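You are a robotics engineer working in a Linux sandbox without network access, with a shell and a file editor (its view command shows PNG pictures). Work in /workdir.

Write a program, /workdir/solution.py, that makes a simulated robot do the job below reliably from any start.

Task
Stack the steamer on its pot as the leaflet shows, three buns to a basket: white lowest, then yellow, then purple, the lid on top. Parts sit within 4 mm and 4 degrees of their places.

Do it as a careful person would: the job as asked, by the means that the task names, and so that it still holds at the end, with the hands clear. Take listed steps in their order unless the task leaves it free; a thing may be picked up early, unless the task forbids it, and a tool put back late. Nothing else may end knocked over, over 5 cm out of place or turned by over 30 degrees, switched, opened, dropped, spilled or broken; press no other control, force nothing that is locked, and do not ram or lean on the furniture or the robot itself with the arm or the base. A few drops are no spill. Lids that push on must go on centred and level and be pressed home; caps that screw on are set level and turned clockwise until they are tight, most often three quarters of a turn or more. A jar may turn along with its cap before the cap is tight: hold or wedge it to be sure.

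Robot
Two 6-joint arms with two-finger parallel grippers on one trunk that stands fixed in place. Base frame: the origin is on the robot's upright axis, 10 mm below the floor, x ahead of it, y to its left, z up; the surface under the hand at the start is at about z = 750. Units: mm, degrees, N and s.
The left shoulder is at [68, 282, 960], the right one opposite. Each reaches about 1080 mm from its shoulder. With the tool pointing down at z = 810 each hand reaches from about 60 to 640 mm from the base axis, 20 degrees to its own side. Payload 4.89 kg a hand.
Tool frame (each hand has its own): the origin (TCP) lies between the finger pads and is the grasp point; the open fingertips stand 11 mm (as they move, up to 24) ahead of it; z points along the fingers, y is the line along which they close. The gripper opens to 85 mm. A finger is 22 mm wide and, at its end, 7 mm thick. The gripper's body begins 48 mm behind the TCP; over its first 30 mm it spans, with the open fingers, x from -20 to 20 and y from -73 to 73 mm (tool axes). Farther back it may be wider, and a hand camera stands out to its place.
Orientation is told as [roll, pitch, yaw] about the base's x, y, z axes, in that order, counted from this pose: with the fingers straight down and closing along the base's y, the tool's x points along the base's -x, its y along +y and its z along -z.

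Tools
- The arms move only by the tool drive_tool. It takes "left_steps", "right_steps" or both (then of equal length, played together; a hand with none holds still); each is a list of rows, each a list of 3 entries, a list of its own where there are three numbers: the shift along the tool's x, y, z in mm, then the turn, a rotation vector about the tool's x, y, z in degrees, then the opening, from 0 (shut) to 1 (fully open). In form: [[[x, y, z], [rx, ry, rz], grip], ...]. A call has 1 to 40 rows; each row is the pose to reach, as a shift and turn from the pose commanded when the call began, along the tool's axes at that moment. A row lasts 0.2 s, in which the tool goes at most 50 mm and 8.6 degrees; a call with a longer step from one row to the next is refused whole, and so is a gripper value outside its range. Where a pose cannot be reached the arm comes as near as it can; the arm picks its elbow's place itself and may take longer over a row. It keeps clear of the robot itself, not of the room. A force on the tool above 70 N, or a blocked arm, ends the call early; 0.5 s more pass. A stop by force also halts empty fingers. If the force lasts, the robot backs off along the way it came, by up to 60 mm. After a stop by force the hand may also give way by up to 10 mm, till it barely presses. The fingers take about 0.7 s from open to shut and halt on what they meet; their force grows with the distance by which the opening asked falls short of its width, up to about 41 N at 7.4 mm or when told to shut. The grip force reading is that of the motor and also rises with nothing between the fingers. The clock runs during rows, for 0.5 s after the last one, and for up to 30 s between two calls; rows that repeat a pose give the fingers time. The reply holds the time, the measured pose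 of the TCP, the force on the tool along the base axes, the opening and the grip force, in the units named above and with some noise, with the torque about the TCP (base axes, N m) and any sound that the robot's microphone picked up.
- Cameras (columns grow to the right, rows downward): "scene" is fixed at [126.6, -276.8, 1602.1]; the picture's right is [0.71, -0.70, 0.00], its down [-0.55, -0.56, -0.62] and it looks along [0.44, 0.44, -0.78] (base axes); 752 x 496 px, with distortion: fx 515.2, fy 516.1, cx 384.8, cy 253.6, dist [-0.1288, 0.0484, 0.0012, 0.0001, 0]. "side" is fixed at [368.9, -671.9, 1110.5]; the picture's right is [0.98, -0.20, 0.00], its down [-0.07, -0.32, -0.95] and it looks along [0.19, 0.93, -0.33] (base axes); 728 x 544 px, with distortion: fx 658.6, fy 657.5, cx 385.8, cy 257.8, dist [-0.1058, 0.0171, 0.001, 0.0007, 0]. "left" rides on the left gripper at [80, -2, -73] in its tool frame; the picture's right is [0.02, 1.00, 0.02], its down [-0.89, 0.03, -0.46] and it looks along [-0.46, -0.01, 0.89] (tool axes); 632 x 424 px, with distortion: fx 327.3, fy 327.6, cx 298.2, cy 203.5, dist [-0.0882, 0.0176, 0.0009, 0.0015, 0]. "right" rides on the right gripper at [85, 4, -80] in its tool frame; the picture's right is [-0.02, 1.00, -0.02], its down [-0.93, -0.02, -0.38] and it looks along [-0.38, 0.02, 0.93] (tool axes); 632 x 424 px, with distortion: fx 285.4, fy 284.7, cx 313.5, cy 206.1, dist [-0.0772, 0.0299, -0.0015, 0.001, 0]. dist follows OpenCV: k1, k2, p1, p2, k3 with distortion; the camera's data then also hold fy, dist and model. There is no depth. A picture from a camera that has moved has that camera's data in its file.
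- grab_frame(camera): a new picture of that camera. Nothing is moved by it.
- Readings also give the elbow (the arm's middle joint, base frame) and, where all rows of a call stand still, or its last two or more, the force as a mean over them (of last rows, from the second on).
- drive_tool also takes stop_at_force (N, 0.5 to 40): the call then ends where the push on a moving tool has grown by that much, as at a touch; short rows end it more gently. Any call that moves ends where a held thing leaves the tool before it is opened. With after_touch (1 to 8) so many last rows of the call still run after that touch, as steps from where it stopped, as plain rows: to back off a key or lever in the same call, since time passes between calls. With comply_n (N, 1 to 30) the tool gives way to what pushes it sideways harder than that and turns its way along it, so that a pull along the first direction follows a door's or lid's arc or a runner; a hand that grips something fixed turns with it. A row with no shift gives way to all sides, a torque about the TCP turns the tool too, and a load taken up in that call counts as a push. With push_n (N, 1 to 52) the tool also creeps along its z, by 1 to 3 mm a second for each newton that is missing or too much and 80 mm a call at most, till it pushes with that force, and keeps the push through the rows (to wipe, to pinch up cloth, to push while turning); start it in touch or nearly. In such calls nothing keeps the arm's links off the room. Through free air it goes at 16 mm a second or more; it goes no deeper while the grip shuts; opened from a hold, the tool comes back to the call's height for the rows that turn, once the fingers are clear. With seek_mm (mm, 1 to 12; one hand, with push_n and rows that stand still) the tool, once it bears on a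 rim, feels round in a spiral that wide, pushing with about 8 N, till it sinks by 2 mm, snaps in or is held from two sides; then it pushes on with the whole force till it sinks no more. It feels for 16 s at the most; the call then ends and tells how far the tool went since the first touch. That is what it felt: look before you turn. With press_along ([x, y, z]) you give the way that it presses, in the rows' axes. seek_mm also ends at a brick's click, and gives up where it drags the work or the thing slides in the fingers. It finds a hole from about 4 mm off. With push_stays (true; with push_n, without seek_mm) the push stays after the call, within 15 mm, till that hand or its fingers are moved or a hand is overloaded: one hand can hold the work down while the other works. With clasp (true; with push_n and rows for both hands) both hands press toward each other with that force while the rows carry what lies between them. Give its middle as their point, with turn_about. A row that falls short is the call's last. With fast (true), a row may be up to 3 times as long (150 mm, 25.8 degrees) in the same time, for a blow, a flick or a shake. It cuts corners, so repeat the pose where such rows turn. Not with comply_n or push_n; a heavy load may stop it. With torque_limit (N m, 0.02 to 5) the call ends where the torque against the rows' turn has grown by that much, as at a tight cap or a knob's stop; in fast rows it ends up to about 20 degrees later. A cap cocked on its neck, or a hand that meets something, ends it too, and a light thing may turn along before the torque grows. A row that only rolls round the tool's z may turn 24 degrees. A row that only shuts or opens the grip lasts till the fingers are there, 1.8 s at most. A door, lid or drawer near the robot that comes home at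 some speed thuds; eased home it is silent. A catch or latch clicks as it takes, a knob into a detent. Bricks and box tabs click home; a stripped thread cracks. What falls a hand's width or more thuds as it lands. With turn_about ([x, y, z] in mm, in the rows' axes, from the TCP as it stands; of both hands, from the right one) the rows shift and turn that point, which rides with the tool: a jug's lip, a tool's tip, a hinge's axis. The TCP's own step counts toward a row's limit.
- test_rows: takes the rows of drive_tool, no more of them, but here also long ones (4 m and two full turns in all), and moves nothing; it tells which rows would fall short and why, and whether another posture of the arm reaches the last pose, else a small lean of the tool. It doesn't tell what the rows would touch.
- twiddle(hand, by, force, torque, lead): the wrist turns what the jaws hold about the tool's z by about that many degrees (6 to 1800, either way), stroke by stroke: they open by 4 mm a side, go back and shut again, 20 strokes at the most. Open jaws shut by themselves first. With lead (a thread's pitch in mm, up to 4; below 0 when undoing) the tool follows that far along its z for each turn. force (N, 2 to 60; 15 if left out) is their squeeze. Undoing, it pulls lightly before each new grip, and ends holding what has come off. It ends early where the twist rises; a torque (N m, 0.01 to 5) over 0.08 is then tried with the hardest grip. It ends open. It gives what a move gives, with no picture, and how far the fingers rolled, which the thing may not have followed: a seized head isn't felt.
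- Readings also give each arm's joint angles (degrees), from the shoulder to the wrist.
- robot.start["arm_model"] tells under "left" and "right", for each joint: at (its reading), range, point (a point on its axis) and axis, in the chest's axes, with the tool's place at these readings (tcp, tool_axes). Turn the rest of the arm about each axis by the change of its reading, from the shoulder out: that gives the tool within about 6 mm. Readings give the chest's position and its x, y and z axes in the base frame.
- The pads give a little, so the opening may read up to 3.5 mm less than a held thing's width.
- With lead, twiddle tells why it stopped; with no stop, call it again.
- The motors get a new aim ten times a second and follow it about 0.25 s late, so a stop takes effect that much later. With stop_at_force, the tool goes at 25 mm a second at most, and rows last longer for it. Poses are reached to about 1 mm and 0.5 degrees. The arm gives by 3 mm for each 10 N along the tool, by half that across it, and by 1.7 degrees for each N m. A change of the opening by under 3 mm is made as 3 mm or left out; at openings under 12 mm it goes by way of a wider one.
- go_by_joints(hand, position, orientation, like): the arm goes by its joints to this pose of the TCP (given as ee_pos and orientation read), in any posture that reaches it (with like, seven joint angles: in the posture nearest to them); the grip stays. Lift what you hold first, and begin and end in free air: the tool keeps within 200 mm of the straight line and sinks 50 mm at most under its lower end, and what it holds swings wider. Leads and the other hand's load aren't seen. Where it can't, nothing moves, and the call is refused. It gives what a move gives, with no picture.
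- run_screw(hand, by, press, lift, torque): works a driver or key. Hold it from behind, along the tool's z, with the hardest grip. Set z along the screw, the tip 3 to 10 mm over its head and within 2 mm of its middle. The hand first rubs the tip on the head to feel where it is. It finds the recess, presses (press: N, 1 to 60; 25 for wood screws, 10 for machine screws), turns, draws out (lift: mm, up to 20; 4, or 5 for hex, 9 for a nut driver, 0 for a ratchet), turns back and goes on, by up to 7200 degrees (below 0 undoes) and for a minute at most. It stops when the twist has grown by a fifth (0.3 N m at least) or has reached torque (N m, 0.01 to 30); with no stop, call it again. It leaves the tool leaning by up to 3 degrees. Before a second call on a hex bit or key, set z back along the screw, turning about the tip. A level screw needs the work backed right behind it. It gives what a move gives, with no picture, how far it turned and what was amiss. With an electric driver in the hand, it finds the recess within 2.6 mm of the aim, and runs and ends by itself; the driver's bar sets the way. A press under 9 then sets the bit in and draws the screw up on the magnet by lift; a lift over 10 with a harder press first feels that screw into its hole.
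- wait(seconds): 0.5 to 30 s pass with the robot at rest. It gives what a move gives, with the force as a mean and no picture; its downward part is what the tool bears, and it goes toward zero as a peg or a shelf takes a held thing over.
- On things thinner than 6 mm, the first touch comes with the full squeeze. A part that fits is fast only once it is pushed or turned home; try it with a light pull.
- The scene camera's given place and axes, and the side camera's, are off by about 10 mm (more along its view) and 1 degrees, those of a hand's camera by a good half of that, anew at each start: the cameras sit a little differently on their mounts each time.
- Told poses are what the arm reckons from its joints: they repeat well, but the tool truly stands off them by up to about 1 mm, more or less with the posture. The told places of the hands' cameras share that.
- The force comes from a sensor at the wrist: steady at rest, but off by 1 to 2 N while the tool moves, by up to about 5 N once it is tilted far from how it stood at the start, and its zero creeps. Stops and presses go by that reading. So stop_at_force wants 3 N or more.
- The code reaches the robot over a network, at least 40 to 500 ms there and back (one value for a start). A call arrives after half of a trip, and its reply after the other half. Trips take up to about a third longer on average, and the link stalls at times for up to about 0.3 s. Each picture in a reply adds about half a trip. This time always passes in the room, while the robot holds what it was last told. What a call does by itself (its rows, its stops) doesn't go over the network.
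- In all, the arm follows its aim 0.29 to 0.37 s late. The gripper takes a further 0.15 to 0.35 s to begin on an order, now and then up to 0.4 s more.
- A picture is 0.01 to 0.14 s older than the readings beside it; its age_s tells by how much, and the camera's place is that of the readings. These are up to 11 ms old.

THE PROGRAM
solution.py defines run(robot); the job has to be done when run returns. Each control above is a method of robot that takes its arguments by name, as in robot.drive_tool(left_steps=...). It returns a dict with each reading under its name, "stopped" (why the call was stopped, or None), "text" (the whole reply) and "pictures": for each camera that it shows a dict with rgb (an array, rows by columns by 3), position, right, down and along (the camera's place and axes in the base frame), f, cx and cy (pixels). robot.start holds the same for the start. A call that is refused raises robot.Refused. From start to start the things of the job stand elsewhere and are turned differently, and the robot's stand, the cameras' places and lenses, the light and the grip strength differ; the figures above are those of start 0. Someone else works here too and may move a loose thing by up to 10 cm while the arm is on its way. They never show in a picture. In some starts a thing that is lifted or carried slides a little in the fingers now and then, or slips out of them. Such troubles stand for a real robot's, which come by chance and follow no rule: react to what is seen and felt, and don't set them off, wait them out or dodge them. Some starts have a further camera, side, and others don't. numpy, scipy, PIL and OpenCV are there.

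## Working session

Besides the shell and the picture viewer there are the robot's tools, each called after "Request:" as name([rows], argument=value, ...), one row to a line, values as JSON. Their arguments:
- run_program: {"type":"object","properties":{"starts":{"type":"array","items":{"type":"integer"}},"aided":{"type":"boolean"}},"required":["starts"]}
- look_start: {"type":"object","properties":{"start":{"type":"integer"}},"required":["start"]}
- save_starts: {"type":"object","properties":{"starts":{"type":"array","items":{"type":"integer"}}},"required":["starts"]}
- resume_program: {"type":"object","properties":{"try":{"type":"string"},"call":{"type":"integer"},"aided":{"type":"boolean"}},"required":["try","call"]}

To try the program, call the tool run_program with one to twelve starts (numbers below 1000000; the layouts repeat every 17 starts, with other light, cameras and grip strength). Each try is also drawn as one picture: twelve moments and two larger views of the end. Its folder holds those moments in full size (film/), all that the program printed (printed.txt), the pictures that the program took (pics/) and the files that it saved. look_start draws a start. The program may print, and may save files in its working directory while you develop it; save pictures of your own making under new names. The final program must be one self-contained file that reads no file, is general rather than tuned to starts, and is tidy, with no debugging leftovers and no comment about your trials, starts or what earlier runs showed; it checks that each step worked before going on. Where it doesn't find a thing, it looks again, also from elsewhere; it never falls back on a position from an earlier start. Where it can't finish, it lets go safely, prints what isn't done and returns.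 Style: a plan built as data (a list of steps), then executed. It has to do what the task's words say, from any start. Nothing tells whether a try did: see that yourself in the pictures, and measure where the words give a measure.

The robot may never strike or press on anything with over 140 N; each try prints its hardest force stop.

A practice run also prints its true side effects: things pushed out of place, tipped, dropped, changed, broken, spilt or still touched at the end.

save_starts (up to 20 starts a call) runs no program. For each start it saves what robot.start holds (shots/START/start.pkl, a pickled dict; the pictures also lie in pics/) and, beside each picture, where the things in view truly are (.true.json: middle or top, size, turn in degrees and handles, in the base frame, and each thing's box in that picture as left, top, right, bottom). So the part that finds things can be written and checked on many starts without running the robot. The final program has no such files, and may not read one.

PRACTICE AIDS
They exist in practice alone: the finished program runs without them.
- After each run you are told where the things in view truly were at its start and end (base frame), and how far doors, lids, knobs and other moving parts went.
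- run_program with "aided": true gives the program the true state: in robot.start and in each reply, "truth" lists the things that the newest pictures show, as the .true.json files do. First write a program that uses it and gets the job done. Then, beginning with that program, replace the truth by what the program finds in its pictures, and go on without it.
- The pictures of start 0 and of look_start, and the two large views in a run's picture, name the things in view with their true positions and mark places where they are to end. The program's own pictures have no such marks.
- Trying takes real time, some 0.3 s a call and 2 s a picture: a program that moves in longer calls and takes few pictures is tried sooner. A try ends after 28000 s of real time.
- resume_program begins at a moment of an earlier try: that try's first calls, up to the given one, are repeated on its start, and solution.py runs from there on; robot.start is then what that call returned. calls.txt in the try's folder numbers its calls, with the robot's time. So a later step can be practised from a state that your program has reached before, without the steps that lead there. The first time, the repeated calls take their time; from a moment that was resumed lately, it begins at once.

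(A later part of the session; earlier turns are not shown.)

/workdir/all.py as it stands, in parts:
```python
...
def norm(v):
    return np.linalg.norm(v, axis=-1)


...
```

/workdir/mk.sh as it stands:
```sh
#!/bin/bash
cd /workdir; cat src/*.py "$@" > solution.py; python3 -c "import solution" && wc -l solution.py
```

Request:
run_program(starts=[5000,5001,5002,5003,5004,5005,5006,5007,5008,5009])

```text
start 5000: the program ran to its end; ended at 952 s after 434 calls; force stops 0; side effects: none; picture: runs/036_start5000/film.png
truly, at the start (base frame, mm): steamer pot middle [811.0, 58.0, 777.0], turned -115.0 degrees; bamboo steamer basket middle [1104.0, 265.0, 777.0], turned 166.0 degrees; frozen white bun middle [688.0, -18.0, 762.0], turned -9.0 degrees; frozen white bun middle [711.0, -315.0, 762.0], turned -120.0 degrees; frozen white bun middle [762.0, -224.0, 762.0], turned 23.0 degrees; bamboo steamer basket middle [989.0, 394.0, 777.0], turned -32.0 degrees; frozen yellow bun middle [606.0, -228.0, 762.0], turned 146.0 degrees; frozen yellow bun middle [556.0, -127.0, 762.0], turned -176.0 degrees; frozen yellow bun middle [787.0, -129.0, 762.0], turned -71.0 degrees; bamboo steamer basket middle [860.0, 264.0, 777.0], turned 26.0 degrees; frozen purple bun middle [518.0, -194.0, 762.0], turned -138.0 degrees; frozen purple bun middle [676.0, -134.0, 762.0], turned 151.0 degrees; frozen purple bun middle [733.0, -92.0, 762.0], turned -112.0 degrees; bamboo steamer lid middle [1007.0, 129.0, 775.0], turned 133.0 degrees; tea towel middle [586.0, -391.0, 764.0], its own corners [[609.0, -314.0, 740.0], [531.0, -349.0, 751.0], [595.0, -469.0, 762.0], [554.0, -435.0, 808.0]], 15% lying open; green bun board middle [678.0, -162.0,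 743.0], turned -128.0 degrees
truly, at the end (base frame, mm): steamer pot middle [811.0, 58.0, 777.0], turned -115.0 degrees; bamboo steamer basket middle [811.0, 59.0, 936.0], turned 63.0 degrees; frozen white bun middle [780.0, 73.0, 836.0], turned 131.0 degrees; frozen white bun middle [814.0, 24.0, 836.0], turned -160.0 degrees; frozen white bun middle [839.0, 77.0, 836.0], turned 43.0 degrees; bamboo steamer basket middle [811.0, 58.0, 886.0], turned -115.0 degrees; frozen yellow bun middle [815.0, 24.0, 886.0], turned 106.0 degrees; frozen yellow bun middle [780.0, 73.0, 886.0], turned -141.0 degrees; frozen yellow bun middle [839.0, 78.0, 886.0], turned 9.0 degrees; bamboo steamer basket middle [811.0, 59.0, 836.0], turned 65.0 degrees; frozen purple bun middle [779.0, 74.0, 936.0], turned -118.0 degrees; frozen purple bun middle [813.0, 24.0, 936.0], turned 97.0 degrees; frozen purple bun middle [838.0, 78.0, 936.0], turned -93.0 degrees; bamboo steamer lid middle [811.0, 58.0, 984.0], turned 171.0 degrees; green bun board middle [678.0, -162.0, 743.0], turned -128.0 degrees; bun steamer leaflet middle [987.0, -215.0, 872.0], turned -128.0 degrees
basket on tier 3: the part was not seen in the fingers
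purple bun in basket 3: the fingers closed to 0 mm
The steamer is stacked.

start 5001: the program ran to its end; ended at 975 s after 425 calls; force stops 0; side effects: none; picture: runs/036_start5001/film.png
truly, at the start (base frame, mm): steamer pot middle [663.0, 294.0, 771.0], turned -95.0 degrees; bamboo steamer basket middle [540.0, 488.0, 770.0], turned 56.0 degrees; frozen white bun middle [518.0, 50.0, 748.0], turned -158.0 degrees; frozen white bun middle [781.0, 158.0, 756.0], turned -128.0 degrees; frozen white bun middle [719.0, 38.0, 756.0], turned -94.0 degrees; bamboo steamer basket middle [717.0, 460.0, 770.0], turned -9.0 degrees; frozen yellow bun middle [750.0, -36.0, 756.0], turned -71.0 degrees; frozen yellow bun middle [821.0, 76.0, 756.0], turned -99.0 degrees; frozen yellow bun middle [615.0, 10.0, 756.0], turned 8.0 degrees; bamboo steamer basket middle [729.0, 656.0, 770.0], turned 55.0 degrees; frozen purple bun middle [801.0, -16.0, 756.0], turned -87.0 degrees; frozen purple bun middle [705.0, 155.0, 756.0], turned 28.0 degrees; frozen purple bun middle [617.0, -52.0, 756.0], turned -81.0 degrees; bamboo steamer lid middle [558.0, 660.0, 768.0], turned -17.0 degrees; green bun board middle [707.0, 43.0, 736.0], turned -84.0 degrees; tea towel middle [803.0, -185.0, 756.0], its own corners [[765.0, -114.0, 733.0], [734.0, -194.0, 744.0], [864.0, -234.0, 755.0], [811.0, -239.0, 801.0]], 15% lying open
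truly, at the end (base frame, mm): steamer pot middle [663.0, 294.0, 771.0], turned -95.0 degrees; bamboo steamer basket middle [663.0, 294.0, 884.0], turned 86.0 degrees; frozen white bun middle [628.0, 296.0, 832.0], turned -133.0 degrees; frozen white bun middle [685.0, 322.0, 832.0], turned -178.0 degrees; frozen white bun middle [680.0, 261.0, 832.0], turned 36.0 degrees; bamboo steamer basket middle [664.0, 293.0, 832.0], turned -95.0 degrees; frozen yellow bun middle [626.0, 297.0, 884.0], turned 44.0 degrees; frozen yellow bun middle [683.0, 323.0, 884.0], turned -19.0 degrees; frozen yellow bun middle [679.0, 261.0, 884.0], turned 124.0 degrees; bamboo steamer basket middle [664.0, 293.0, 936.0], turned 86.0 degrees; frozen purple bun middle [628.0, 296.0, 936.0], turned 30.0 degrees; frozen purple bun middle [684.0, 322.0, 936.0], turned -36.0 degrees; frozen purple bun middle [680.0, 262.0, 936.0], turned 65.0 degrees; bamboo steamer lid middle [663.0, 292.0, 986.0], turned -5.0 degrees; tea towel middle [803.0, -185.0, 756.0], its own corners [[765.0, -114.0, 733.0], [734.0, -194.0, 744.0], [864.0, -234.0, 755.0], [811.0, -239.0, 801.0]], 15% lying open; green bun board middle [707.0, 43.0, 736.0], turned -84.0 degrees
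white bun in basket 1: the fingers closed to 0 mm
yellow bun in basket 2: the left hand was stopped: stopped in row 6 (left hand): the held thing left the tool; the commanded pose is now the measured one
The steamer is stacked.

start 5002: the program ran to its end; ended at 704 s after 331 calls; force stops 0; side effects: none; picture: runs/036_start5002/film.png
truly, at the start (base frame, mm): steamer pot middle [818.0, 145.0, 788.0], turned -144.0 degrees; bamboo steamer basket middle [865.0, 309.0, 788.0], turned 15.0 degrees; frozen white bun middle [517.0, 95.0, 765.0], turned 158.0 degrees; frozen white bun middle [555.0, -174.0, 769.0], turned 160.0 degrees; frozen white bun middle [773.0, -88.0, 773.0], turned -174.0 degrees; bamboo steamer basket middle [924.0, 510.0, 788.0], turned -139.0 degrees; frozen yellow bun middle [717.0, -143.0, 773.0], turned -75.0 degrees; frozen yellow bun middle [719.0, -18.0, 773.0], turned -13.0 degrees; frozen yellow bun middle [673.0, -201.0, 773.0], turned 9.0 degrees; bamboo steamer basket middle [1020.0, 222.0, 788.0], turned -56.0 degrees; frozen purple bun middle [511.0, -109.0, 769.0], turned 161.0 degrees; frozen purple bun middle [693.0, -86.0, 773.0], turned 16.0 degrees; frozen purple bun middle [630.0, -55.0, 773.0], turned 178.0 degrees; bamboo steamer lid middle [1124.0, 387.0, 786.0], turned -111.0 degrees; tea towel middle [589.0, -310.0, 773.0], its own corners [[610.0, -232.0, 750.0], [533.0, -270.0, 760.0], [601.0, -387.0, 772.0], [559.0, -355.0, 818.0]], 15% lying open; green bun board middle [681.0, -102.0, 753.0], turned -127.0 degrees
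truly, at the end (base frame, mm): steamer pot middle [818.0, 145.0, 788.0], turned -144.0 degrees; bamboo steamer basket middle [818.0, 146.0, 849.0], turned 36.0 degrees; frozen white bun middle [804.0, 113.0, 849.0], turned -122.0 degrees; frozen white bun middle [797.0, 176.0, 849.0], turned 153.0 degrees; frozen white bun middle [853.0, 151.0, 849.0], turned -63.0 degrees; bamboo steamer basket middle [818.0, 145.0, 954.0], turned -144.0 degrees; frozen yellow bun middle [797.0, 176.0, 902.0], turned 157.0 degrees; frozen yellow bun middle [854.0, 151.0, 902.0], turned -157.0 degrees; frozen yellow bun middle [803.0, 113.0, 902.0], turned 16.0 degrees; bamboo steamer basket middle [818.0, 146.0, 902.0], turned -145.0 degrees; frozen purple bun middle [805.0, 114.0, 954.0], turned -92.0 degrees; frozen purple bun middle [853.0, 149.0, 954.0], turned -143.0 degrees; frozen purple bun middle [796.0, 174.0, 954.0], turned 154.0 degrees; bamboo steamer lid middle [818.0, 145.0, 1004.0], turned -144.0 degrees; bun steamer leaflet middle [976.0, -122.0, 882.0], turned -127.0 degrees; green bun board middle [676.0, -103.0, 753.0], turned -125.0 degrees
The steamer is stacked.

start 5003: the program ran to its end; ended at 699 s after 331 calls; force stops 0; side effects: none; picture: runs/036_start5003/film.png
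truly, at the start (base frame, mm): steamer pot middle [622.0, 191.0, 776.0], turned -88.0 degrees; bamboo steamer basket middle [606.0, 372.0, 774.0], turned 13.0 degrees; frozen white bun middle [428.0, -12.0, 751.0], turned -85.0 degrees; frozen white bun middle [602.0, -71.0, 760.0], turned 37.0 degrees; frozen white bun middle [586.0, -155.0, 760.0], turned 158.0 degrees; bamboo steamer basket middle [498.0, 530.0, 774.0], turned 80.0 degrees; frozen yellow bun middle [766.0, 69.0, 760.0], turned -141.0 degrees; frozen yellow bun middle [655.0, -158.0, 760.0], turned 160.0 degrees; frozen yellow bun middle [724.0, -141.0, 760.0], turned 139.0 degrees; bamboo steamer basket middle [789.0, 411.0, 774.0], turned -8.0 degrees; frozen purple bun middle [735.0, -83.0, 760.0], turned -84.0 degrees; frozen purple bun middle [664.0, -40.0, 760.0], turned 159.0 degrees; frozen purple bun middle [703.0, 56.0, 760.0], turned 114.0 degrees; bamboo steamer lid middle [739.0, 609.0, 772.0], turned -134.0 degrees; green bun board middle [668.0, -55.0, 738.0], turned -90.0 degrees; tea towel middle [740.0, -292.0, 758.0], its own corners [[710.0, -218.0, 735.0], [670.0, -294.0, 745.0], [795.0, -347.0, 756.0], [742.0, -346.0, 803.0]], 15% lying open
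truly, at the end (base frame, mm): steamer pot middle [622.0, 191.0, 776.0], turned -88.0 degrees; bamboo steamer basket middle [622.0, 190.0, 842.0], turned -87.0 degrees; frozen white bun middle [583.0, 189.0, 842.0], turned -113.0 degrees; frozen white bun middle [640.0, 226.0, 842.0], turned 84.0 degrees; frozen white bun middle [643.0, 159.0, 842.0], turned -95.0 degrees; bamboo steamer basket middle [622.0, 190.0, 954.0], turned 93.0 degrees; frozen yellow bun middle [639.0, 225.0, 898.0], turned -108.0 degrees; frozen yellow bun middle [642.0, 159.0, 898.0], turned -47.0 degrees; frozen yellow bun middle [582.0, 189.0, 898.0], turned 97.0 degrees; bamboo steamer basket middle [621.0, 190.0, 898.0], turned -87.0 degrees; frozen purple bun middle [642.0, 158.0, 954.0], turned 38.0 degrees; frozen purple bun middle [583.0, 189.0, 954.0], turned 146.0 degrees; frozen purple bun middle [640.0, 224.0, 954.0], turned 132.0 degrees; bamboo steamer lid middle [622.0, 190.0, 1008.0], turned -106.0 degrees; green bun board middle [668.0, -55.0, 738.0], turned -90.0 degrees; bun steamer leaflet middle [938.0, 75.0, 866.0], turned -91.0 degrees
The steamer is stacked.

start 5004: the program ran to its end; ended at 718 s after 331 calls; force stops 0; side effects: none; picture: runs/036_start5004/film.png
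truly, at the start (base frame, mm): steamer pot middle [654.0, 19.0, 785.0], turned -114.0 degrees; bamboo steamer basket middle [870.0, 394.0, 785.0], turned 101.0 degrees; frozen white bun middle [565.0, -102.0, 771.0], turned 19.0 degrees; frozen white bun middle [772.0, -144.0, 771.0], turned -52.0 degrees; frozen white bun middle [634.0, -143.0, 771.0], turned -144.0 degrees; bamboo steamer basket middle [690.0, 415.0, 785.0], turned 38.0 degrees; frozen yellow bun middle [645.0, -216.0, 771.0], turned -49.0 degrees; frozen yellow bun middle [751.0, -220.0, 771.0], turned 31.0 degrees; frozen yellow bun middle [544.0, -245.0, 771.0], turned 34.0 degrees; bamboo steamer basket middle [872.0, 213.0, 785.0], turned -21.0 degrees; frozen purple bun middle [529.0, -307.0, 771.0], turned 119.0 degrees; frozen purple bun middle [730.0, -299.0, 771.0], turned -133.0 degrees; frozen purple bun middle [632.0, -301.0, 771.0], turned -31.0 degrees; bamboo steamer lid middle [676.0, 234.0, 783.0], turned 125.0 degrees; tea towel middle [669.0, -462.0, 771.0], its own corners [[656.0, -382.0, 747.0], [600.0, -448.0, 758.0], [711.0, -527.0, 769.0], [659.0, -515.0, 815.0]], 15% lying open; green basket board middle [779.0, 310.0, 750.0], turned -91.0 degrees
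truly, at the end (base frame, mm): steamer pot middle [654.0, 19.0, 785.0], turned -114.0 degrees; bamboo steamer basket middle [654.0, 18.0, 950.0], turned 66.0 degrees; frozen white bun middle [684.0, 41.0, 846.0], turned 41.0 degrees; frozen white bun middle [659.0, -17.0, 846.0], turned 29.0 degrees; frozen white bun middle [622.0, 33.0, 846.0], turned -167.0 degrees; bamboo steamer basket middle [655.0, 19.0, 898.0], turned 66.0 degrees; frozen yellow bun middle [622.0, 34.0, 898.0], turned -58.0 degrees; frozen yellow bun middle [684.0, 41.0, 898.0], turned 67.0 degrees; frozen yellow bun middle [659.0, -18.0, 898.0], turned 70.0 degrees; bamboo steamer basket middle [655.0, 19.0, 846.0], turned -114.0 degrees; frozen purple bun middle [659.0, -17.0, 950.0], turned 170.0 degrees; frozen purple bun middle [684.0, 39.0, 950.0], turned -51.0 degrees; frozen purple bun middle [621.0, 32.0, 950.0], turned -115.0 degrees; bamboo steamer lid middle [654.0, 18.0, 1000.0], turned 102.0 degrees; bun steamer leaflet middle [946.0, -132.0, 879.0], turned -102.0 degrees; green bun board middle [652.0, -203.0, 750.0], turned -96.0 degrees
The steamer is stacked.

start 5005: the program ran to its end; ended at 804 s after 332 calls; force stops 0; side effects: none; picture: runs/036_start5005/film.png
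truly, at the start (base frame, mm): steamer pot middle [632.0, 116.0, 786.0], turned -78.0 degrees; bamboo steamer basket middle [602.0, 323.0, 784.0], turned -139.0 degrees; frozen white bun middle [603.0, -46.0, 768.0], turned -161.0 degrees; frozen white bun middle [774.0, -81.0, 768.0], turned 1.0 degrees; frozen white bun middle [738.0, -139.0, 768.0], turned -15.0 degrees; bamboo steamer basket middle [622.0, 522.0, 784.0], turned -80.0 degrees; frozen yellow bun middle [677.0, -25.0, 768.0], turned -40.0 degrees; frozen yellow bun middle [672.0, -115.0, 768.0], turned -116.0 degrees; frozen yellow bun middle [749.0, -228.0, 768.0], turned -121.0 degrees; bamboo steamer basket middle [781.0, 314.0, 784.0], turned -25.0 degrees; frozen purple bun middle [548.0, -203.0, 768.0], turned 39.0 degrees; frozen purple bun middle [535.0, -93.0, 768.0], turned 33.0 degrees; frozen purple bun middle [651.0, -203.0, 768.0], turned -133.0 degrees; bamboo steamer lid middle [797.0, 492.0, 782.0], turned -95.0 degrees; green bun board middle [654.0, -131.0, 748.0], turned -95.0 degrees; tea towel middle [694.0, -369.0, 768.0], its own corners [[671.0, -292.0, 745.0], [625.0, -364.0, 755.0], [745.0, -428.0, 766.0], [692.0, -423.0, 813.0]], 15% lying open
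truly, at the end (base frame, mm): steamer pot middle [632.0, 116.0, 786.0], turned -78.0 degrees; bamboo steamer basket middle [632.0, 116.0, 851.0], turned 102.0 degrees; frozen white bun middle [644.0, 153.0, 851.0], turned 107.0 degrees; frozen white bun middle [594.0, 109.0, 851.0], turned -93.0 degrees; frozen white bun middle [658.0, 88.0, 851.0], turned 132.0 degrees; bamboo steamer basket middle [632.0, 116.0, 962.0], turned -78.0 degrees; frozen yellow bun middle [645.0, 152.0, 907.0], turned -133.0 degrees; frozen yellow bun middle [594.0, 107.0, 907.0], turned -120.0 degrees; frozen yellow bun middle [658.0, 86.0, 907.0], turned 26.0 degrees; bamboo steamer basket middle [633.0, 116.0, 907.0], turned -78.0 degrees; frozen purple bun middle [658.0, 88.0, 962.0], turned 111.0 degrees; frozen purple bun middle [644.0, 153.0, 962.0], turned -91.0 degrees; frozen purple bun middle [594.0, 109.0, 962.0], turned -136.0 degrees; bamboo steamer lid middle [632.0, 116.0, 1016.0], turned -150.0 degrees; bun steamer leaflet middle [931.0, -1.0, 876.0], turned -95.0 degrees; green bun board middle [654.0, -131.0, 748.0], turned -95.0 degrees
The steamer is stacked.

start 5006: the program ran to its end; ended at 793 s after 373 calls; force stops 0; side effects: none; picture: runs/036_start5006/film.png
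truly, at the start (base frame, mm): steamer pot middle [687.0, 87.0, 782.0], turned -113.0 degrees; bamboo steamer basket middle [682.0, 314.0, 780.0], turned -100.0 degrees; frozen white bun middle [519.0, -67.0, 762.0], turned 63.0 degrees; frozen white bun middle [549.0, -219.0, 766.0], turned -88.0 degrees; frozen white bun middle [517.0, -169.0, 766.0], turned 64.0 degrees; bamboo steamer basket middle [678.0, 499.0, 780.0], turned -53.0 degrees; frozen yellow bun middle [712.0, -228.0, 766.0], turned -88.0 degrees; frozen yellow bun middle [766.0, -142.0, 766.0], turned 48.0 degrees; frozen yellow bun middle [629.0, -253.0, 766.0], turned 34.0 degrees; bamboo steamer basket middle [847.0, 269.0, 780.0], turned -35.0 degrees; frozen purple bun middle [640.0, -186.0, 766.0], turned -104.0 degrees; frozen purple bun middle [613.0, -42.0, 766.0], turned -42.0 degrees; frozen purple bun middle [766.0, -65.0, 766.0], turned 80.0 degrees; bamboo steamer lid middle [872.0, 455.0, 778.0], turned 121.0 degrees; green bun board middle [648.0, -152.0, 745.0], turned -103.0 degrees; tea towel middle [664.0, -399.0, 766.0], its own corners [[652.0, -319.0, 742.0], [596.0, -385.0, 753.0], [706.0, -464.0, 764.0], [654.0, -452.0, 810.0]], 15% lying open
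truly, at the end (base frame, mm): steamer pot middle [687.0, 87.0, 782.0], turned -113.0 degrees; bamboo steamer basket middle [688.0, 87.0, 847.0], turned -113.0 degrees; frozen white bun middle [720.0, 110.0, 847.0], turned 74.0 degrees; frozen white bun middle [693.0, 50.0, 847.0], turned -51.0 degrees; frozen white bun middle [653.0, 103.0, 847.0], turned -49.0 degrees; bamboo steamer basket middle [689.0, 88.0, 956.0], turned -113.0 degrees; frozen yellow bun middle [653.0, 102.0, 901.0], turned -111.0 degrees; frozen yellow bun middle [717.0, 110.0, 901.0], turned 78.0 degrees; frozen yellow bun middle [692.0, 49.0, 901.0], turned 71.0 degrees; bamboo steamer basket middle [688.0, 87.0, 901.0], turned -113.0 degrees; frozen purple bun middle [693.0, 50.0, 956.0], turned -22.0 degrees; frozen purple bun middle [719.0, 111.0, 956.0], turned -36.0 degrees; frozen purple bun middle [653.0, 102.0, 956.0], turned 87.0 degrees; bamboo steamer lid middle [688.0, 87.0, 1009.0], turned 85.0 degrees; bun steamer leaflet middle [945.0, -79.0, 874.0], turned -103.0 degrees; green bun board middle [648.0, -152.0, 745.0], turned -103.0 degrees
The steamer is stacked.

start 5007: the program ran to its end; ended at 1008 s after 474 calls; force stops 0; side effects: none; picture: runs/036_start5007/film.png
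truly, at the start (base frame, mm): steamer pot middle [773.0, 93.0, 780.0], turned -117.0 degrees; bamboo steamer basket middle [908.0, 448.0, 780.0], turned 87.0 degrees; frozen white bun middle [725.0, -94.0, 766.0], turned 121.0 degrees; frozen white bun middle [705.0, -185.0, 766.0], turned -152.0 degrees; frozen white bun middle [827.0, -187.0, 766.0], turned 6.0 degrees; bamboo steamer basket middle [719.0, 496.0, 777.0], turned 134.0 degrees; frozen yellow bun middle [685.0, -270.0, 766.0], turned -88.0 degrees; frozen yellow bun middle [653.0, -87.0, 766.0], turned 50.0 degrees; frozen yellow bun middle [840.0, -309.0, 758.0], turned -176.0 degrees; bamboo steamer basket middle [774.0, 284.0, 780.0], turned -14.0 degrees; frozen purple bun middle [598.0, -252.0, 766.0], turned -9.0 degrees; frozen purple bun middle [637.0, -140.0, 766.0], turned 120.0 degrees; frozen purple bun middle [890.0, -92.0, 758.0], turned -174.0 degrees; bamboo steamer lid middle [939.0, 271.0, 778.0], turned 12.0 degrees; tea towel middle [740.0, -430.0, 767.0], its own corners [[729.0, -350.0, 744.0], [672.0, -414.0, 754.0], [780.0, -496.0, 766.0], [728.0, -482.0, 812.0]], 15% lying open; green bun board middle [724.0, -172.0, 747.0], turned -104.0 degrees
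truly, at the end (base frame, mm): steamer pot middle [773.0, 92.0, 780.0], turned -117.0 degrees; bamboo steamer basket middle [772.0, 92.0, 889.0], turned 62.0 degrees; frozen white bun middle [799.0, 110.0, 839.0], turned 142.0 degrees; frozen white bun middle [741.0, 104.0, 839.0], turned 125.0 degrees; frozen white bun middle [774.0, 56.0, 839.0], turned 101.0 degrees; bamboo steamer basket middle [772.0, 91.0, 939.0], turned 62.0 degrees; frozen yellow bun middle [774.0, 57.0, 889.0], turned -84.0 degrees; frozen yellow bun middle [740.0, 107.0, 889.0], turned 168.0 degrees; frozen yellow bun middle [800.0, 110.0, 889.0], turned -126.0 degrees; bamboo steamer basket middle [772.0, 91.0, 839.0], turned -117.0 degrees; frozen purple bun middle [741.0, 107.0, 939.0], turned -80.0 degrees; frozen purple bun middle [774.0, 56.0, 939.0], turned -12.0 degrees; frozen purple bun middle [801.0, 110.0, 939.0], turned -156.0 degrees; bamboo steamer lid middle [773.0, 92.0, 987.0], turned 8.0 degrees; green bun board middle [724.0, -172.0, 747.0], turned -104.0 degrees; bun steamer leaflet middle [1034.0, -106.0, 876.0], turned -105.0 degrees
purple bun in basket 3: the fingers closed to 0 mm
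The steamer is stacked.

start 5008: the program ran to its end; ended at 762 s after 353 calls; force stops 0; side effects: none; picture: runs/036_start5008/film.png
truly, at the start (base frame, mm): steamer pot middle [636.0, 125.0, 786.0], turned -90.0 degrees; bamboo steamer basket middle [773.0, 541.0, 785.0], turned -148.0 degrees; frozen white bun middle [438.0, -48.0, 763.0], turned -82.0 degrees; frozen white bun middle [740.0, -68.0, 771.0], turned -92.0 degrees; frozen white bun middle [522.0, -154.0, 771.0], turned 23.0 degrees; bamboo steamer basket middle [509.0, 542.0, 783.0], turned 105.0 degrees; frozen yellow bun middle [507.0, -101.0, 771.0], turned -63.0 degrees; frozen yellow bun middle [682.0, -223.0, 771.0], turned -1.0 degrees; frozen yellow bun middle [612.0, -167.0, 771.0], turned -115.0 degrees; bamboo steamer basket middle [799.0, 329.0, 785.0], turned -15.0 degrees; frozen purple bun middle [662.0, -17.0, 771.0], turned -10.0 degrees; frozen purple bun middle [503.0, -249.0, 768.0], turned -161.0 degrees; frozen purple bun middle [711.0, -139.0, 771.0], turned 72.0 degrees; bamboo steamer lid middle [607.0, 336.0, 783.0], turned -122.0 degrees; tea towel middle [661.0, -361.0, 771.0], its own corners [[640.0, -283.0, 747.0], [592.0, -354.0, 758.0], [709.0, -422.0, 769.0], [657.0, -415.0, 815.0]], 15% lying open; green bun board middle [620.0, -117.0, 751.0], turned -97.0 degrees
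truly, at the end (base frame, mm): steamer pot middle [636.0, 125.0, 786.0], turned -90.0 degrees; bamboo steamer basket middle [636.0, 125.0, 953.0], turned -90.0 degrees; frozen white bun middle [600.0, 126.0, 848.0], turned -111.0 degrees; frozen white bun middle [654.0, 157.0, 848.0], turned 74.0 degrees; frozen white bun middle [654.0, 94.0, 848.0], turned 69.0 degrees; bamboo steamer basket middle [636.0, 126.0, 901.0], turned 90.0 degrees; frozen yellow bun middle [654.0, 157.0, 901.0], turned 162.0 degrees; frozen yellow bun middle [653.0, 94.0, 901.0], turned 119.0 degrees; frozen yellow bun middle [600.0, 126.0, 901.0], turned -131.0 degrees; bamboo steamer basket middle [636.0, 126.0, 848.0], turned -89.0 degrees; frozen purple bun middle [654.0, 157.0, 953.0], turned -114.0 degrees; frozen purple bun middle [654.0, 94.0, 953.0], turned -81.0 degrees; frozen purple bun middle [600.0, 125.0, 953.0], turned 58.0 degrees; bamboo steamer lid middle [636.0, 124.0, 1004.0], turned -108.0 degrees; bun steamer leaflet middle [911.0, -2.0, 879.0], turned -97.0 degrees; green bun board middle [620.0, -117.0, 751.0], turned -97.0 degrees
The steamer is stacked.

start 5009: the program ran to its end; ended at 973 s after 459 calls; force stops 0; side effects: none; picture: runs/036_start5009/film.png
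truly, at the start (base frame, mm): steamer pot middle [611.0, 294.0, 767.0], turned -96.0 degrees; bamboo steamer basket middle [550.0, 458.0, 767.0], turned 118.0 degrees; frozen white bun middle [516.0, 81.0, 746.0], turned -137.0 degrees; frozen white bun middle [741.0, -49.0, 755.0], turned -75.0 degrees; frozen white bun middle [790.0, 45.0, 755.0], turned -4.0 degrees; bamboo steamer basket middle [450.0, 660.0, 766.0], turned 105.0 degrees; frozen yellow bun middle [663.0, -7.0, 755.0], turned 167.0 degrees; frozen yellow bun middle [664.0, 171.0, 755.0], turned -157.0 degrees; frozen yellow bun middle [596.0, -11.0, 755.0], turned 51.0 degrees; bamboo steamer basket middle [712.0, 479.0, 767.0], turned 136.0 degrees; frozen purple bun middle [578.0, -67.0, 755.0], turned 28.0 degrees; frozen purple bun middle [701.0, 127.0, 755.0], turned 168.0 degrees; frozen purple bun middle [761.0, 106.0, 755.0], turned 128.0 degrees; bamboo steamer lid middle [727.0, 662.0, 765.0], turned -104.0 degrees; green basket board middle [630.0, 578.0, 735.0], turned -87.0 degrees; green bun board middle [671.0, 53.0, 736.0], turned -86.0 degrees
truly, at the end (base frame, mm): steamer pot middle [611.0, 294.0, 767.0], turned -96.0 degrees; bamboo steamer basket middle [610.0, 294.0, 824.0], turned 84.0 degrees; frozen white bun middle [630.0, 321.0, 824.0], turned -112.0 degrees; frozen white bun middle [624.0, 265.0, 824.0], turned 9.0 degrees; frozen white bun middle [577.0, 298.0, 824.0], turned -40.0 degrees; bamboo steamer basket middle [611.0, 294.0, 920.0], turned 84.0 degrees; frozen yellow bun middle [578.0, 299.0, 872.0], turned -170.0 degrees; frozen yellow bun middle [629.0, 322.0, 872.0], turned 167.0 degrees; frozen yellow bun middle [624.0, 264.0, 872.0], turned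 -119.0 degrees; bamboo steamer basket middle [610.0, 295.0, 872.0], turned 85.0 degrees; frozen purple bun middle [579.0, 298.0, 920.0], turned 52.0 degrees; frozen purple bun middle [630.0, 321.0, 920.0], turned -167.0 degrees; frozen purple bun middle [626.0, 265.0, 920.0], turned 36.0 degrees; bamboo steamer lid middle [611.0, 294.0, 966.0], turned -132.0 degrees; tea towel middle [759.0, -179.0, 756.0], its own corners [[724.0, -107.0, 732.0], [690.0, -185.0, 743.0], [819.0, -229.0, 754.0], [766.0, -233.0, 800.0]], 15% lying open; green bun board middle [674.0, 52.0, 736.0], turned -86.0 degrees
purple bun in basket 3: the left hand was stopped: stopped in row 14 (left hand): the held thing left the tool; the commanded pose is now the measured one
purple bun in basket 3: the right hand was stopped: stopped in row 22 (right hand): the held thing left the tool; the commanded pose is now the measured one
The steamer is stacked.
```

```bash
cd /workdir && cat > meas.py <<'EOF'
import numpy as np,sys
# pot x y yaw | baskets low..high x y z yaw | buns low..high x y | lid x y z
def show(D):
    for l in D.strip().split('\n'):
        n,p,b,u,d=[np.array(s.split(),float) for s in l.split('|')]; b=b.reshape(3,4); u=u.reshape(3,3,2); s=(b[2,2]-b[0,2])/104
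        sl=lambda c,y:np.array([c+36*s*np.array([np.cos(a),np.sin(a)]) for a in np.radians(y+np.array([30,150,270]))])
        dy=(b[:,3]-p[2]+90)%180-90
        e=lambda q,S:np.linalg.norm(S-q,axis=1).min()
        print(int(n[0]),'basket',np.linalg.norm(b[:,:2]-p[:2],axis=1).max().round(1),'deg',abs(dy).max(),'lid',np.linalg.norm(d[:2]-p[:2]).round(1),'dz',round(d[2]-b[2,2]-50*s,1),
          'bun/pot',round(max(e(q,sl(p[:2],p[2])) for q in u.reshape(-1,2)),1),'bun/basket',round(max(e(q,sl(b[k,:2],p[2]+dy[k])) for k in range(3) for q in u[k]),1))
if __name__=='__main__': show(sys.stdin.read())
EOF
python3 meas.py <<'EOF'
5000|811 58 -115|811 59 836 65 811 58 886 -115 811 59 936 63|780 73 814 24 839 77 815 24 780 73 839 78 779 74 813 24 838 78|811 58 984
5001|663 294 -95|664 293 832 -95 663 294 884 86 664 293 936 86|628 296 685 322 680 261 626 297 683 323 679 261 628 296 684 322 680 262|663 292 986
5002|818 145 -144|818 146 849 36 818 146 902 -145 818 145 954 -144|804 113 797 176 853 151 797 176 854 151 803 113 805 114 853 149 796 174|818 145 1004
5003|622 191 -88|622 190 842 -87 621 190 898 -87 622 190 954 93|583 189 640 226 643 159 639 225 642 159 582 189 642 158 583 189 640 224|622 190 1008
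5004|654 19 -114|655 19 846 -114 655 19 898 66 654 18 950 66|684 41 659 -17 622 33 622 34 684 41 659 -18 659 -17 684 39 621 32|654 18 1000
5005|632 116 -78|632 116 851 102 633 116 907 -78 632 116 962 -78|644 153 594 109 658 88 645 152 594 107 658 86 658 88 644 153 594 109|632 116 1016
5006|687 87 -113|688 87 847 -113 688 87 901 -113 689 88 956 -113|720 110 693 50 653 103 653 102 717 110 692 49 693 50 719 111 653 102|688 87 1009
5007|773 92 -117|772 91 839 -117 772 92 889 62 772 91 939 62|799 110 741 104 774 56 774 57 740 107 800 110 741 107 774 56 801 110|773 92 987
5008|636 125 -90|636 126 848 -89 636 126 901 90 636 125 953 -90|600 126 654 157 654 94 654 157 653 94 600 126 654 157 654 94 600 125|636 124 1004
5009|611 294 -96|610 294 824 84 610 295 872 85 611 294 920 84|630 321 624 265 577 298 578 299 629 322 624 264 579 298 630 321 626 265|611 294 966
EOF
```

```text
5000 basket 1.0 deg 2.0 lid 0.0 dz -0.1 bun/pot 1.5 bun/basket 2.0
5001 basket 1.4 deg 1.0 lid 2.0 dz 0.0 bun/pot 2.0 bun/basket 1.4
5002 basket 1.0 deg 1.0 lid 0.0 dz -0.5 bun/pot 2.8 bun/basket 2.8
5003 basket 1.4 deg 1.0 lid 1.0 dz 0.2 bun/pot 1.4 bun/basket 1.5
5004 basket 1.0 deg 0.0 lid 1.0 dz 0.0 bun/pot 1.7 bun/basket 1.5
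5005 basket 1.0 deg 0.0 lid 0.0 dz 0.6 bun/pot 1.5 bun/basket 1.7
5006 basket 2.2 deg 0.0 lid 1.0 dz 0.6 bun/pot 2.9 bun/basket 1.9
5007 basket 1.4 deg 1.0 lid 0.0 dz -0.1 bun/pot 3.9 bun/basket 2.7
5008 basket 1.0 deg 1.0 lid 1.0 dz 0.5 bun/pot 1.3 bun/basket 1.3
5009 basket 1.4 deg 1.0 lid 0.0 dz -0.2 bun/pot 2.0 bun/basket 2.0
```

View /workdir/runs/036_start5007/film.png

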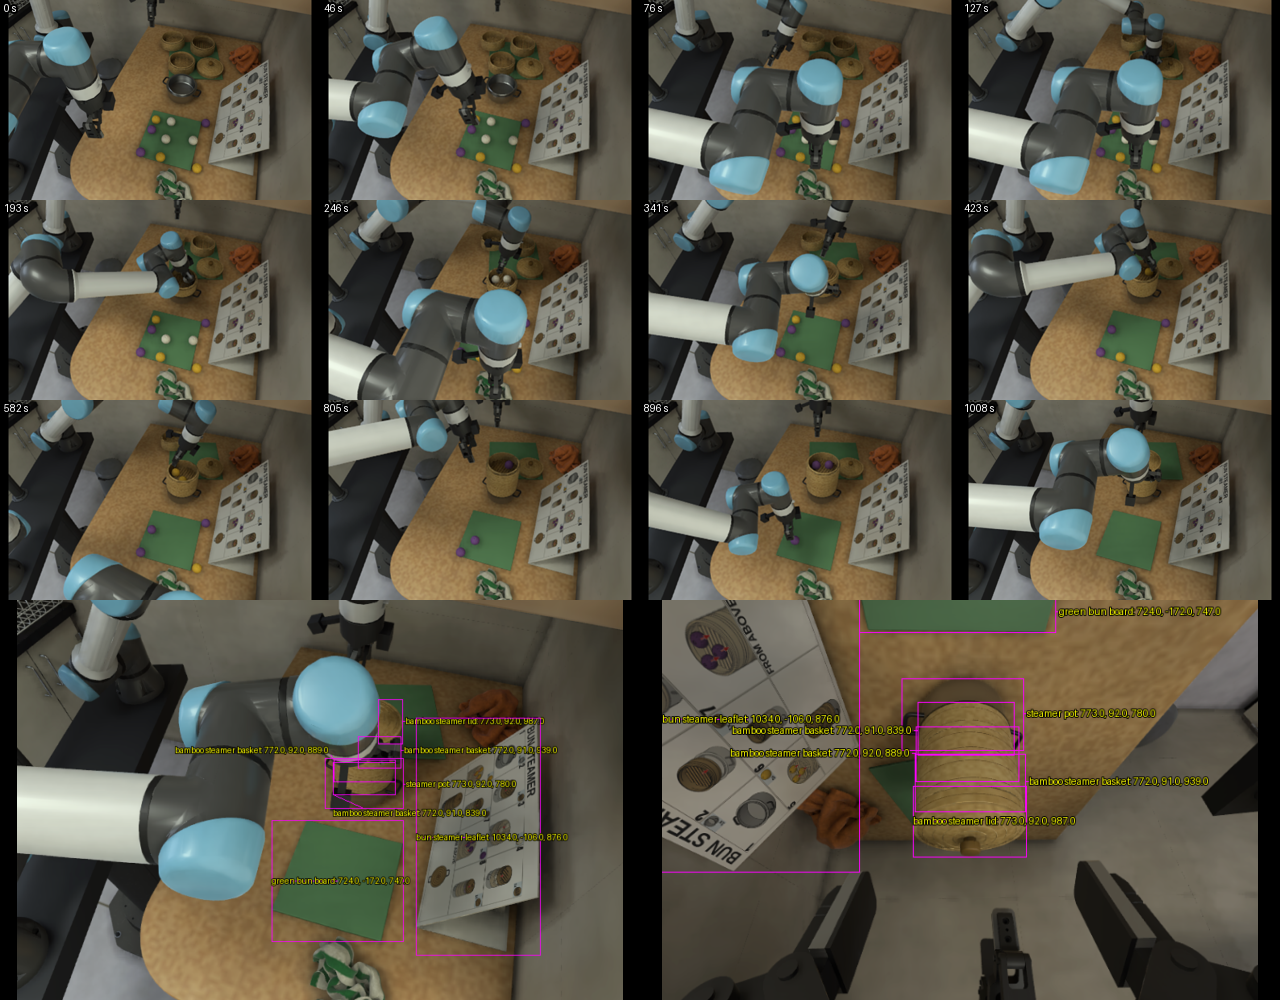

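```bash
cd /workdir && ./mk.sh dev_trace.py
```

```text
1682 solution.py
```

Request:
run_program(starts=[5007], aided=true)

```text
start 5007: the program ran to its end; ended at 904 s after 424 calls; force stops 0; side effects: none; picture: runs/037_start5007/film.png
truly, at the start (base frame, mm): steamer pot middle [773.0, 93.0, 780.0], turned -117.0 degrees; bamboo steamer basket middle [908.0, 448.0, 780.0], turned 87.0 degrees; frozen white bun middle [725.0, -94.0, 766.0], turned 121.0 degrees; frozen white bun middle [705.0, -185.0, 766.0], turned -152.0 degrees; frozen white bun middle [827.0, -187.0, 766.0], turned 6.0 degrees; bamboo steamer basket middle [719.0, 496.0, 777.0], turned 134.0 degrees; frozen yellow bun middle [685.0, -270.0, 766.0], turned -88.0 degrees; frozen yellow bun middle [653.0, -87.0, 766.0], turned 50.0 degrees; frozen yellow bun middle [840.0, -309.0, 758.0], turned -176.0 degrees; bamboo steamer basket middle [774.0, 284.0, 780.0], turned -14.0 degrees; frozen purple bun middle [598.0, -252.0, 766.0], turned -9.0 degrees; frozen purple bun middle [637.0, -140.0, 766.0], turned 120.0 degrees; frozen purple bun middle [890.0, -92.0, 758.0], turned -174.0 degrees; bamboo steamer lid middle [939.0, 271.0, 778.0], turned 12.0 degrees; tea towel middle [740.0, -430.0, 767.0], its own corners [[729.0, -350.0, 744.0], [672.0, -414.0, 754.0], [780.0, -496.0, 766.0], [728.0, -482.0, 812.0]], 15% lying open; green bun board middle [724.0, -172.0, 747.0], turned -104.0 degrees
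truly, at the end (base frame, mm): steamer pot middle [773.0, 93.0, 780.0], turned -117.0 degrees; bamboo steamer basket middle [773.0, 92.0, 889.0], turned 63.0 degrees; frozen white bun middle [801.0, 111.0, 839.0], turned 139.0 degrees; frozen white bun middle [742.0, 108.0, 839.0], turned 121.0 degrees; frozen white bun middle [774.0, 58.0, 839.0], turned 98.0 degrees; bamboo steamer basket middle [772.0, 92.0, 939.0], turned 63.0 degrees; frozen yellow bun middle [774.0, 57.0, 889.0], turned -85.0 degrees; frozen yellow bun middle [743.0, 108.0, 889.0], turned 163.0 degrees; frozen yellow bun middle [803.0, 112.0, 889.0], turned -123.0 degrees; bamboo steamer basket middle [772.0, 91.0, 839.0], turned -118.0 degrees; frozen purple bun middle [774.0, 57.0, 939.0], turned 39.0 degrees; frozen purple bun middle [741.0, 108.0, 939.0], turned -161.0 degrees; frozen purple bun middle [801.0, 112.0, 939.0], turned -156.0 degrees; bamboo steamer lid middle [773.0, 92.0, 987.0], turned 9.0 degrees; green bun board middle [724.0, -172.0, 747.0], turned -104.0 degrees; bun steamer leaflet middle [1034.0, -106.0, 876.0], turned -105.0 degrees
```

```bash
cd /workdir && cp final_v2.py solution.py; grep -E '== |sits|MISSED|PRINT|survey|choose' runs/037_start5007/trace.txt | cut -c1-105 | head -60
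```

```text
55 100s survey 743.09 958 [772.6  93.  744.7] bbblpppwwwyyy 286
59 118s ==  basket on tier 1 0.00
59 118s choose [774. 284. 793.] left 2 [ 0. -0. 45.] [  0.  -0. -57.]
80 162s sits basket [-1.1 -0.6 -0.2] 0.85 -0.91 | err [0.1 1.5 1.2] tilt 0.8/0 yaw 0.2
80 162s ==  white bun in basket 1 150
80 162s choose [725. -94. 763.] right 22 [  0. -20.  15.] [ -0. -20.  33.]
99 202s sits basket [-0.1  0.2  0.4] 0.90 -0.95 | err [-0.6  1.   0.1] tilt 0.2/0 yaw 0.2
99 202s sits white [0.2 0.1 0.7] 0.98  | err [-0.6 -0.   0.8] tilt 0.0/0
99 202s ==  white bun in basket 1 270
99 202s choose [ 705. -185.  763.] left 23 [-0. 20. 60.] [ -0.  20. -27.]
118 246s sits basket [-0.5  0.2  0.3] 0.87 -0.85 | err [0.1 1.5 1.2] tilt 0.6/0 yaw 0.3
118 246s sits white [ 0.6 -0.  -0.2] 0.96  | err [0.5 0.4 1. ] tilt 0.0/0
118 246s sits white [0.2 0.5 0.2] 0.96  | err [0.4 0.7 1.4] tilt 0.0/0
118 246s ==  white bun in basket 1 30
118 246s choose [ 826. -187.  763.] right 48 [ 0. 10.  0.] [-0. 10. 93.]
137 291s sits basket [-0.8  0.3  0.5] 0.88 -0.94 | err [-0.7  0.9  0.4] tilt 0.1/0 yaw 0.2
137 291s sits white [ 0.5  0.5 -0.2] 0.98  | err [-0.3 -0.   0.2] tilt 0.0/0
137 291s sits white [0.2 0.2 0.6] 0.98  | err [-0.6 -0.   1. ] tilt 0.0/0
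137 291s sits white [0.3 0.7 0.6] 0.96  | err [-0.1  0.1  1. ] tilt 0.0/0
142 301s sits basket [0.7 0.6 0.9] 0.89 -0.77 | err [0.1 1.4 1.3] tilt 0.6/0 yaw 0.4
142 301s sits white [0.2 0.4 1.1] 0.98  | err [0.1 0.4 2.4] tilt 0.0/0
142 301s sits white [0.3 0.6 0.5] 0.96  | err [0.6 0.6 1.8] tilt 0.0/0
142 301s sits white [0.2 0.1 0.5] 0.90  | err [0.1 0.4 1.8] tilt 0.0/0
142 301s ==  basket on tier 2 0.00
142 301s choose [907. 448. 793.] left 5 [ 0.  0. -3.] [ -0.  -0. -27.]
163 343s sits basket [-0.   0.7  0.1] 0.84 0.22 | err [0.  1.1 1.2] tilt 0.3/0 yaw 0.4
163 343s ==  yellow bun in basket 2 150
163 343s choose [653. -87. 764.] right 22 [  0. -20.  45.] [ -0. -20.  33.]
182 383s sits basket [ 0.1 -0.1  0.1] 0.91 0.16 | err [-0.6  0.9 -0. ] tilt 0.1/0 yaw 0.3
182 383s MISSED yellow [ 6.2  4.  -1.8] 0.91  | err [ 1.4  1.8 -1.9] tilt 0.0/0
182 383s ==  yellow bun in basket 2 150
182 383s choose [806. 116. 883.] left 100 [  -0.   42. -150.] [   0.   42. -147.]
202 428s sits basket [ 0.3  1.3 -0.9] 0.87 0.14 | err [-0.1  0.7  1.4] tilt 0.2/0 yaw 0.3
202 428s sits yellow [-0.7  0.2  1.9] 0.83  | err [0.  0.7 3.3] tilt 0.0/0
202 428s ==  yellow bun in basket 2 270
202 428s choose [ 685. -269.  762.] left 27 [-0. 20. 90.] [ -0.  20. -27.]
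221 474s sits basket [-0.1  0.  -0.3] 0.90 0.08 | err [-0.1  0.6  1.3] tilt 0.3/0 yaw 0.2
221 474s sits yellow [ 0.3  0.3 -0.4] 0.88  | err [1.1 0.8 0.9] tilt 0.0/0
221 474s sits yellow [ 0.2  0.6 -2.1] 0.74  | err [ 1.2  0.8 -0.8] tilt 0.0/0
221 474s ==  yellow bun in basket 2 30
221 474s choose [742. 108. 886.] left 39 [ -0.  20. -27.] [-0. 20. 93.]
240 518s sits basket [ 0.   1.  -0.1] 0.89 0.12 | err [-0.1  0.7  1. ] tilt 0.7/0 yaw 0.3
240 518s sits yellow [ 0.4  0.4 -0.4] 0.91  | err [1.  1.  0.7] tilt 0.0/0
240 518s sits yellow [-0.8 -0.9  2.5] 0.80  | err [-0.1  0.5  3.6] tilt 0.0/0
240 518s ==  yellow bun in basket 2 270
240 518s choose [802. 112. 886.] left 42 [   0.   20. -147.] [ -0.  20. -27.]
259 561s sits basket [-0.3 -0.  -0.4] 0.90 0.09 | err [-0.3  0.7  1.2] tilt 0.4/0 yaw 0.2
259 561s sits yellow [ 1.3  0.5 -1.7] 0.83  | err [ 0.2  0.8 -0.5] tilt 0.0/0
259 561s sits yellow [ 1.2 -1.3 -2.7] 0.73  | err [ 1.7  0.  -1.5] tilt 0.0/0
259 561s ==  yellow bun in basket 2 150
259 561s choose [ 839. -309.  755.] right 22 [  0. -20. -15.] [ -0. -20.  33.]
278 602s sits basket [-0.1  0.1 -0.1] 0.92 0.08 | err [-0.7  0.1  0. ] tilt 0.1/0 yaw 0.2
278 602s MISSED yellow [ 5.   3.9 -1.8] 0.87  | err [ 1.2  0.9 -1.8] tilt 0.0/0
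278 602s sits yellow [ 0.  -0.6  1. ] 0.84  | err [0.2 0.1 1. ] tilt 0.0/0
278 602s sits yellow [ 1.5  1.2 -1.4] 0.79  | err [ 0.1  0.9 -1.4] tilt 0.0/0
278 602s ==  yellow bun in basket 2 150
278 602s choose [806. 115. 883.] right 119 [  0. -20.  30.] [ -0. -20.  33.]
297 637s sits basket [-0.1 -0.1 -0.1] 0.92 0.09 | err [-0.7  0.2 -0.2] tilt 0.2/0 yaw 0.2
297 637s sits yellow [ 0.2 -0.5  0.8] 0.89  | err [0.3 0.3 0.6] tilt 0.0/0
297 637s MISSED yellow [ 4.   3.2 -1.8] 0.85  | err [ 1.1  1.2 -2. ] tilt 0.0/0
```

```bash
cd /workdir; cmp solution.py final_v2.py && echo final-in-place; grep -E ' hold | approach ' runs/037_start5007/trace.txt | cut -c1-125 | sed -n '3,34p'
```

```text
final-in-place
72 146s hold [-0.6 -0.8 -0.2] [ 1.1 -0.9  1.7] 0.96 | err [1.9 1.5 1.4] tilt 1.6/3 yaw 1.2
82 167s approach [724.3 -93.6 763.1] | err [-0.7  0.4  1. ] tilt 0.0/0
89 183s hold [0.2 0.  0.8] [-0.  0.  0.] 0.80 | err [-0.5 -0.3  0.2] tilt 0.1/0
102 213s approach [ 704.9 -184.9  763.1] | err [-0.1  0.1  0.9] tilt 0.0/0
108 228s hold [ 0.3  0.  -0.1] [-0.  0. -0.] 0.74 | err [0.2 1.  1. ] tilt 0.3/1
120 252s approach [ 826.2 -186.3  762.9] | err [-0.8  0.7  0.7] tilt 0.0/0
127 271s hold [-0.   0.1 -0. ] [-0. -0. -0.] 0.74 | err [-0.5 -0.9  0.2] tilt 0.1/0
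144 305s approach [907.5 448.6 793.8] | err [-0.5  0.6  2.3] tilt 0.0/0 yaw -0.1
151 324s hold [ 0.8  0.8 -0.7] [-1.  -0.1 -0.7] 0.97 | err [0.1 1.6 1.2] tilt 1.1/1 yaw 0.6
155 329s hold [-0.2 -0.1  0.2] [0.2 0.1 0.1] 0.95 | err [0.3 0.6 1.5] tilt 0.2/0 yaw -0.1
165 348s approach [652.  -87.4 763.8] | err [-1.  -0.4  1.6] tilt 0.0/0
172 364s hold [ 2.7 -0.  -4.7] [ 0. -0. -0.] 0.67 | err [-5.5 -3.6  4.8] tilt 0.4/0
185 393s approach [805.3 114.4 883.7] | err [ 0.3  0.4 -1.5] tilt 0.0/0
192 406s hold [ 0.7  0.4 -0.5] [-0. -0. -0.] 0.86 | err [ 0.1 -0.3 -0.5] tilt 0.5/0
205 439s approach [ 685.3 -269.6  762.7] | err [0.3 0.4 0.5] tilt 0.0/0
211 455s hold [-0.1  0.3 -0.4] [-0.  0. -0.] 0.81 | err [0.5 0.9 0.7] tilt 0.2/0
223 480s approach [741.7 108.7 886.5] | err [0.7 0.7 1.4] tilt 0.0/0
230 497s hold [-0.5  0.1 -0.3] [ 0. -0.  0.] 0.78 | err [0.4 0.1 1.6] tilt 0.4/0
242 525s approach [802.  110.9 886.3] | err [ 1.  -0.1  1.2] tilt 0.0/0
249 542s hold [ 0.2 -0.1 -0.1] [0. 0. 0.] 0.67 | err [-0.2  0.5  1.7] tilt 0.2/0
261 566s approach [ 839.9 -308.5  754.4] | err [-0.1  0.5  0.2] tilt 0.0/0
268 584s hold [ 3.3 -0.8 -6.1] [ 0. -0. -0.] 0.74 | err [-4.6 -2.4  4.7] tilt 0.6/1
280 606s approach [805.4 115.3 883.8] | err [ 0.4  1.3 -1.4] tilt 0.0/0
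287 618s hold [ 2.6 -0.3 -5.8] [ 0. -0. -0.] 0.67 | err [-3.3 -1.3  3.3] tilt 0.6/0
299 640s approach [804.4 114.2 883.5] | err [ 0.4  1.2 -1.6] tilt 0.0/0
306 653s hold [ 1.8  0.1 -4.7] [-0.  0.  0.] 0.65 | err [-2.1 -1.3  2.7] tilt 0.7/1
323 685s approach [717.9 496.9 790.9] | err [-0.5  0.2  2.5] tilt 4.4/4 yaw 0.6
330 704s hold [ 0.2  1.9 -0.2] [-1.6  0.4 -0.8] 0.95 | err [0.9 1.7 1.1] tilt 1.8/1 yaw 0.9
334 710s hold [ 0.  -0.3 -0.2] [ 0.2 -0.4  0.3] 0.95 | err [0.8 1.3 1.8] tilt 0.2/1 yaw 0.6
345 732s approach [889.1 -91.5 755.4] | err [-0.9  0.5  1.2] tilt 0.0/0
352 748s hold [0.  0.1 0.9] [-0.  0.  0.] 0.92 | err [-0.5  0.   0.2] tilt 0.8/1
365 779s approach [ 637.9 -140.3  762.9] | err [ 0.9 -0.3  0.8] tilt 0.0/0
```

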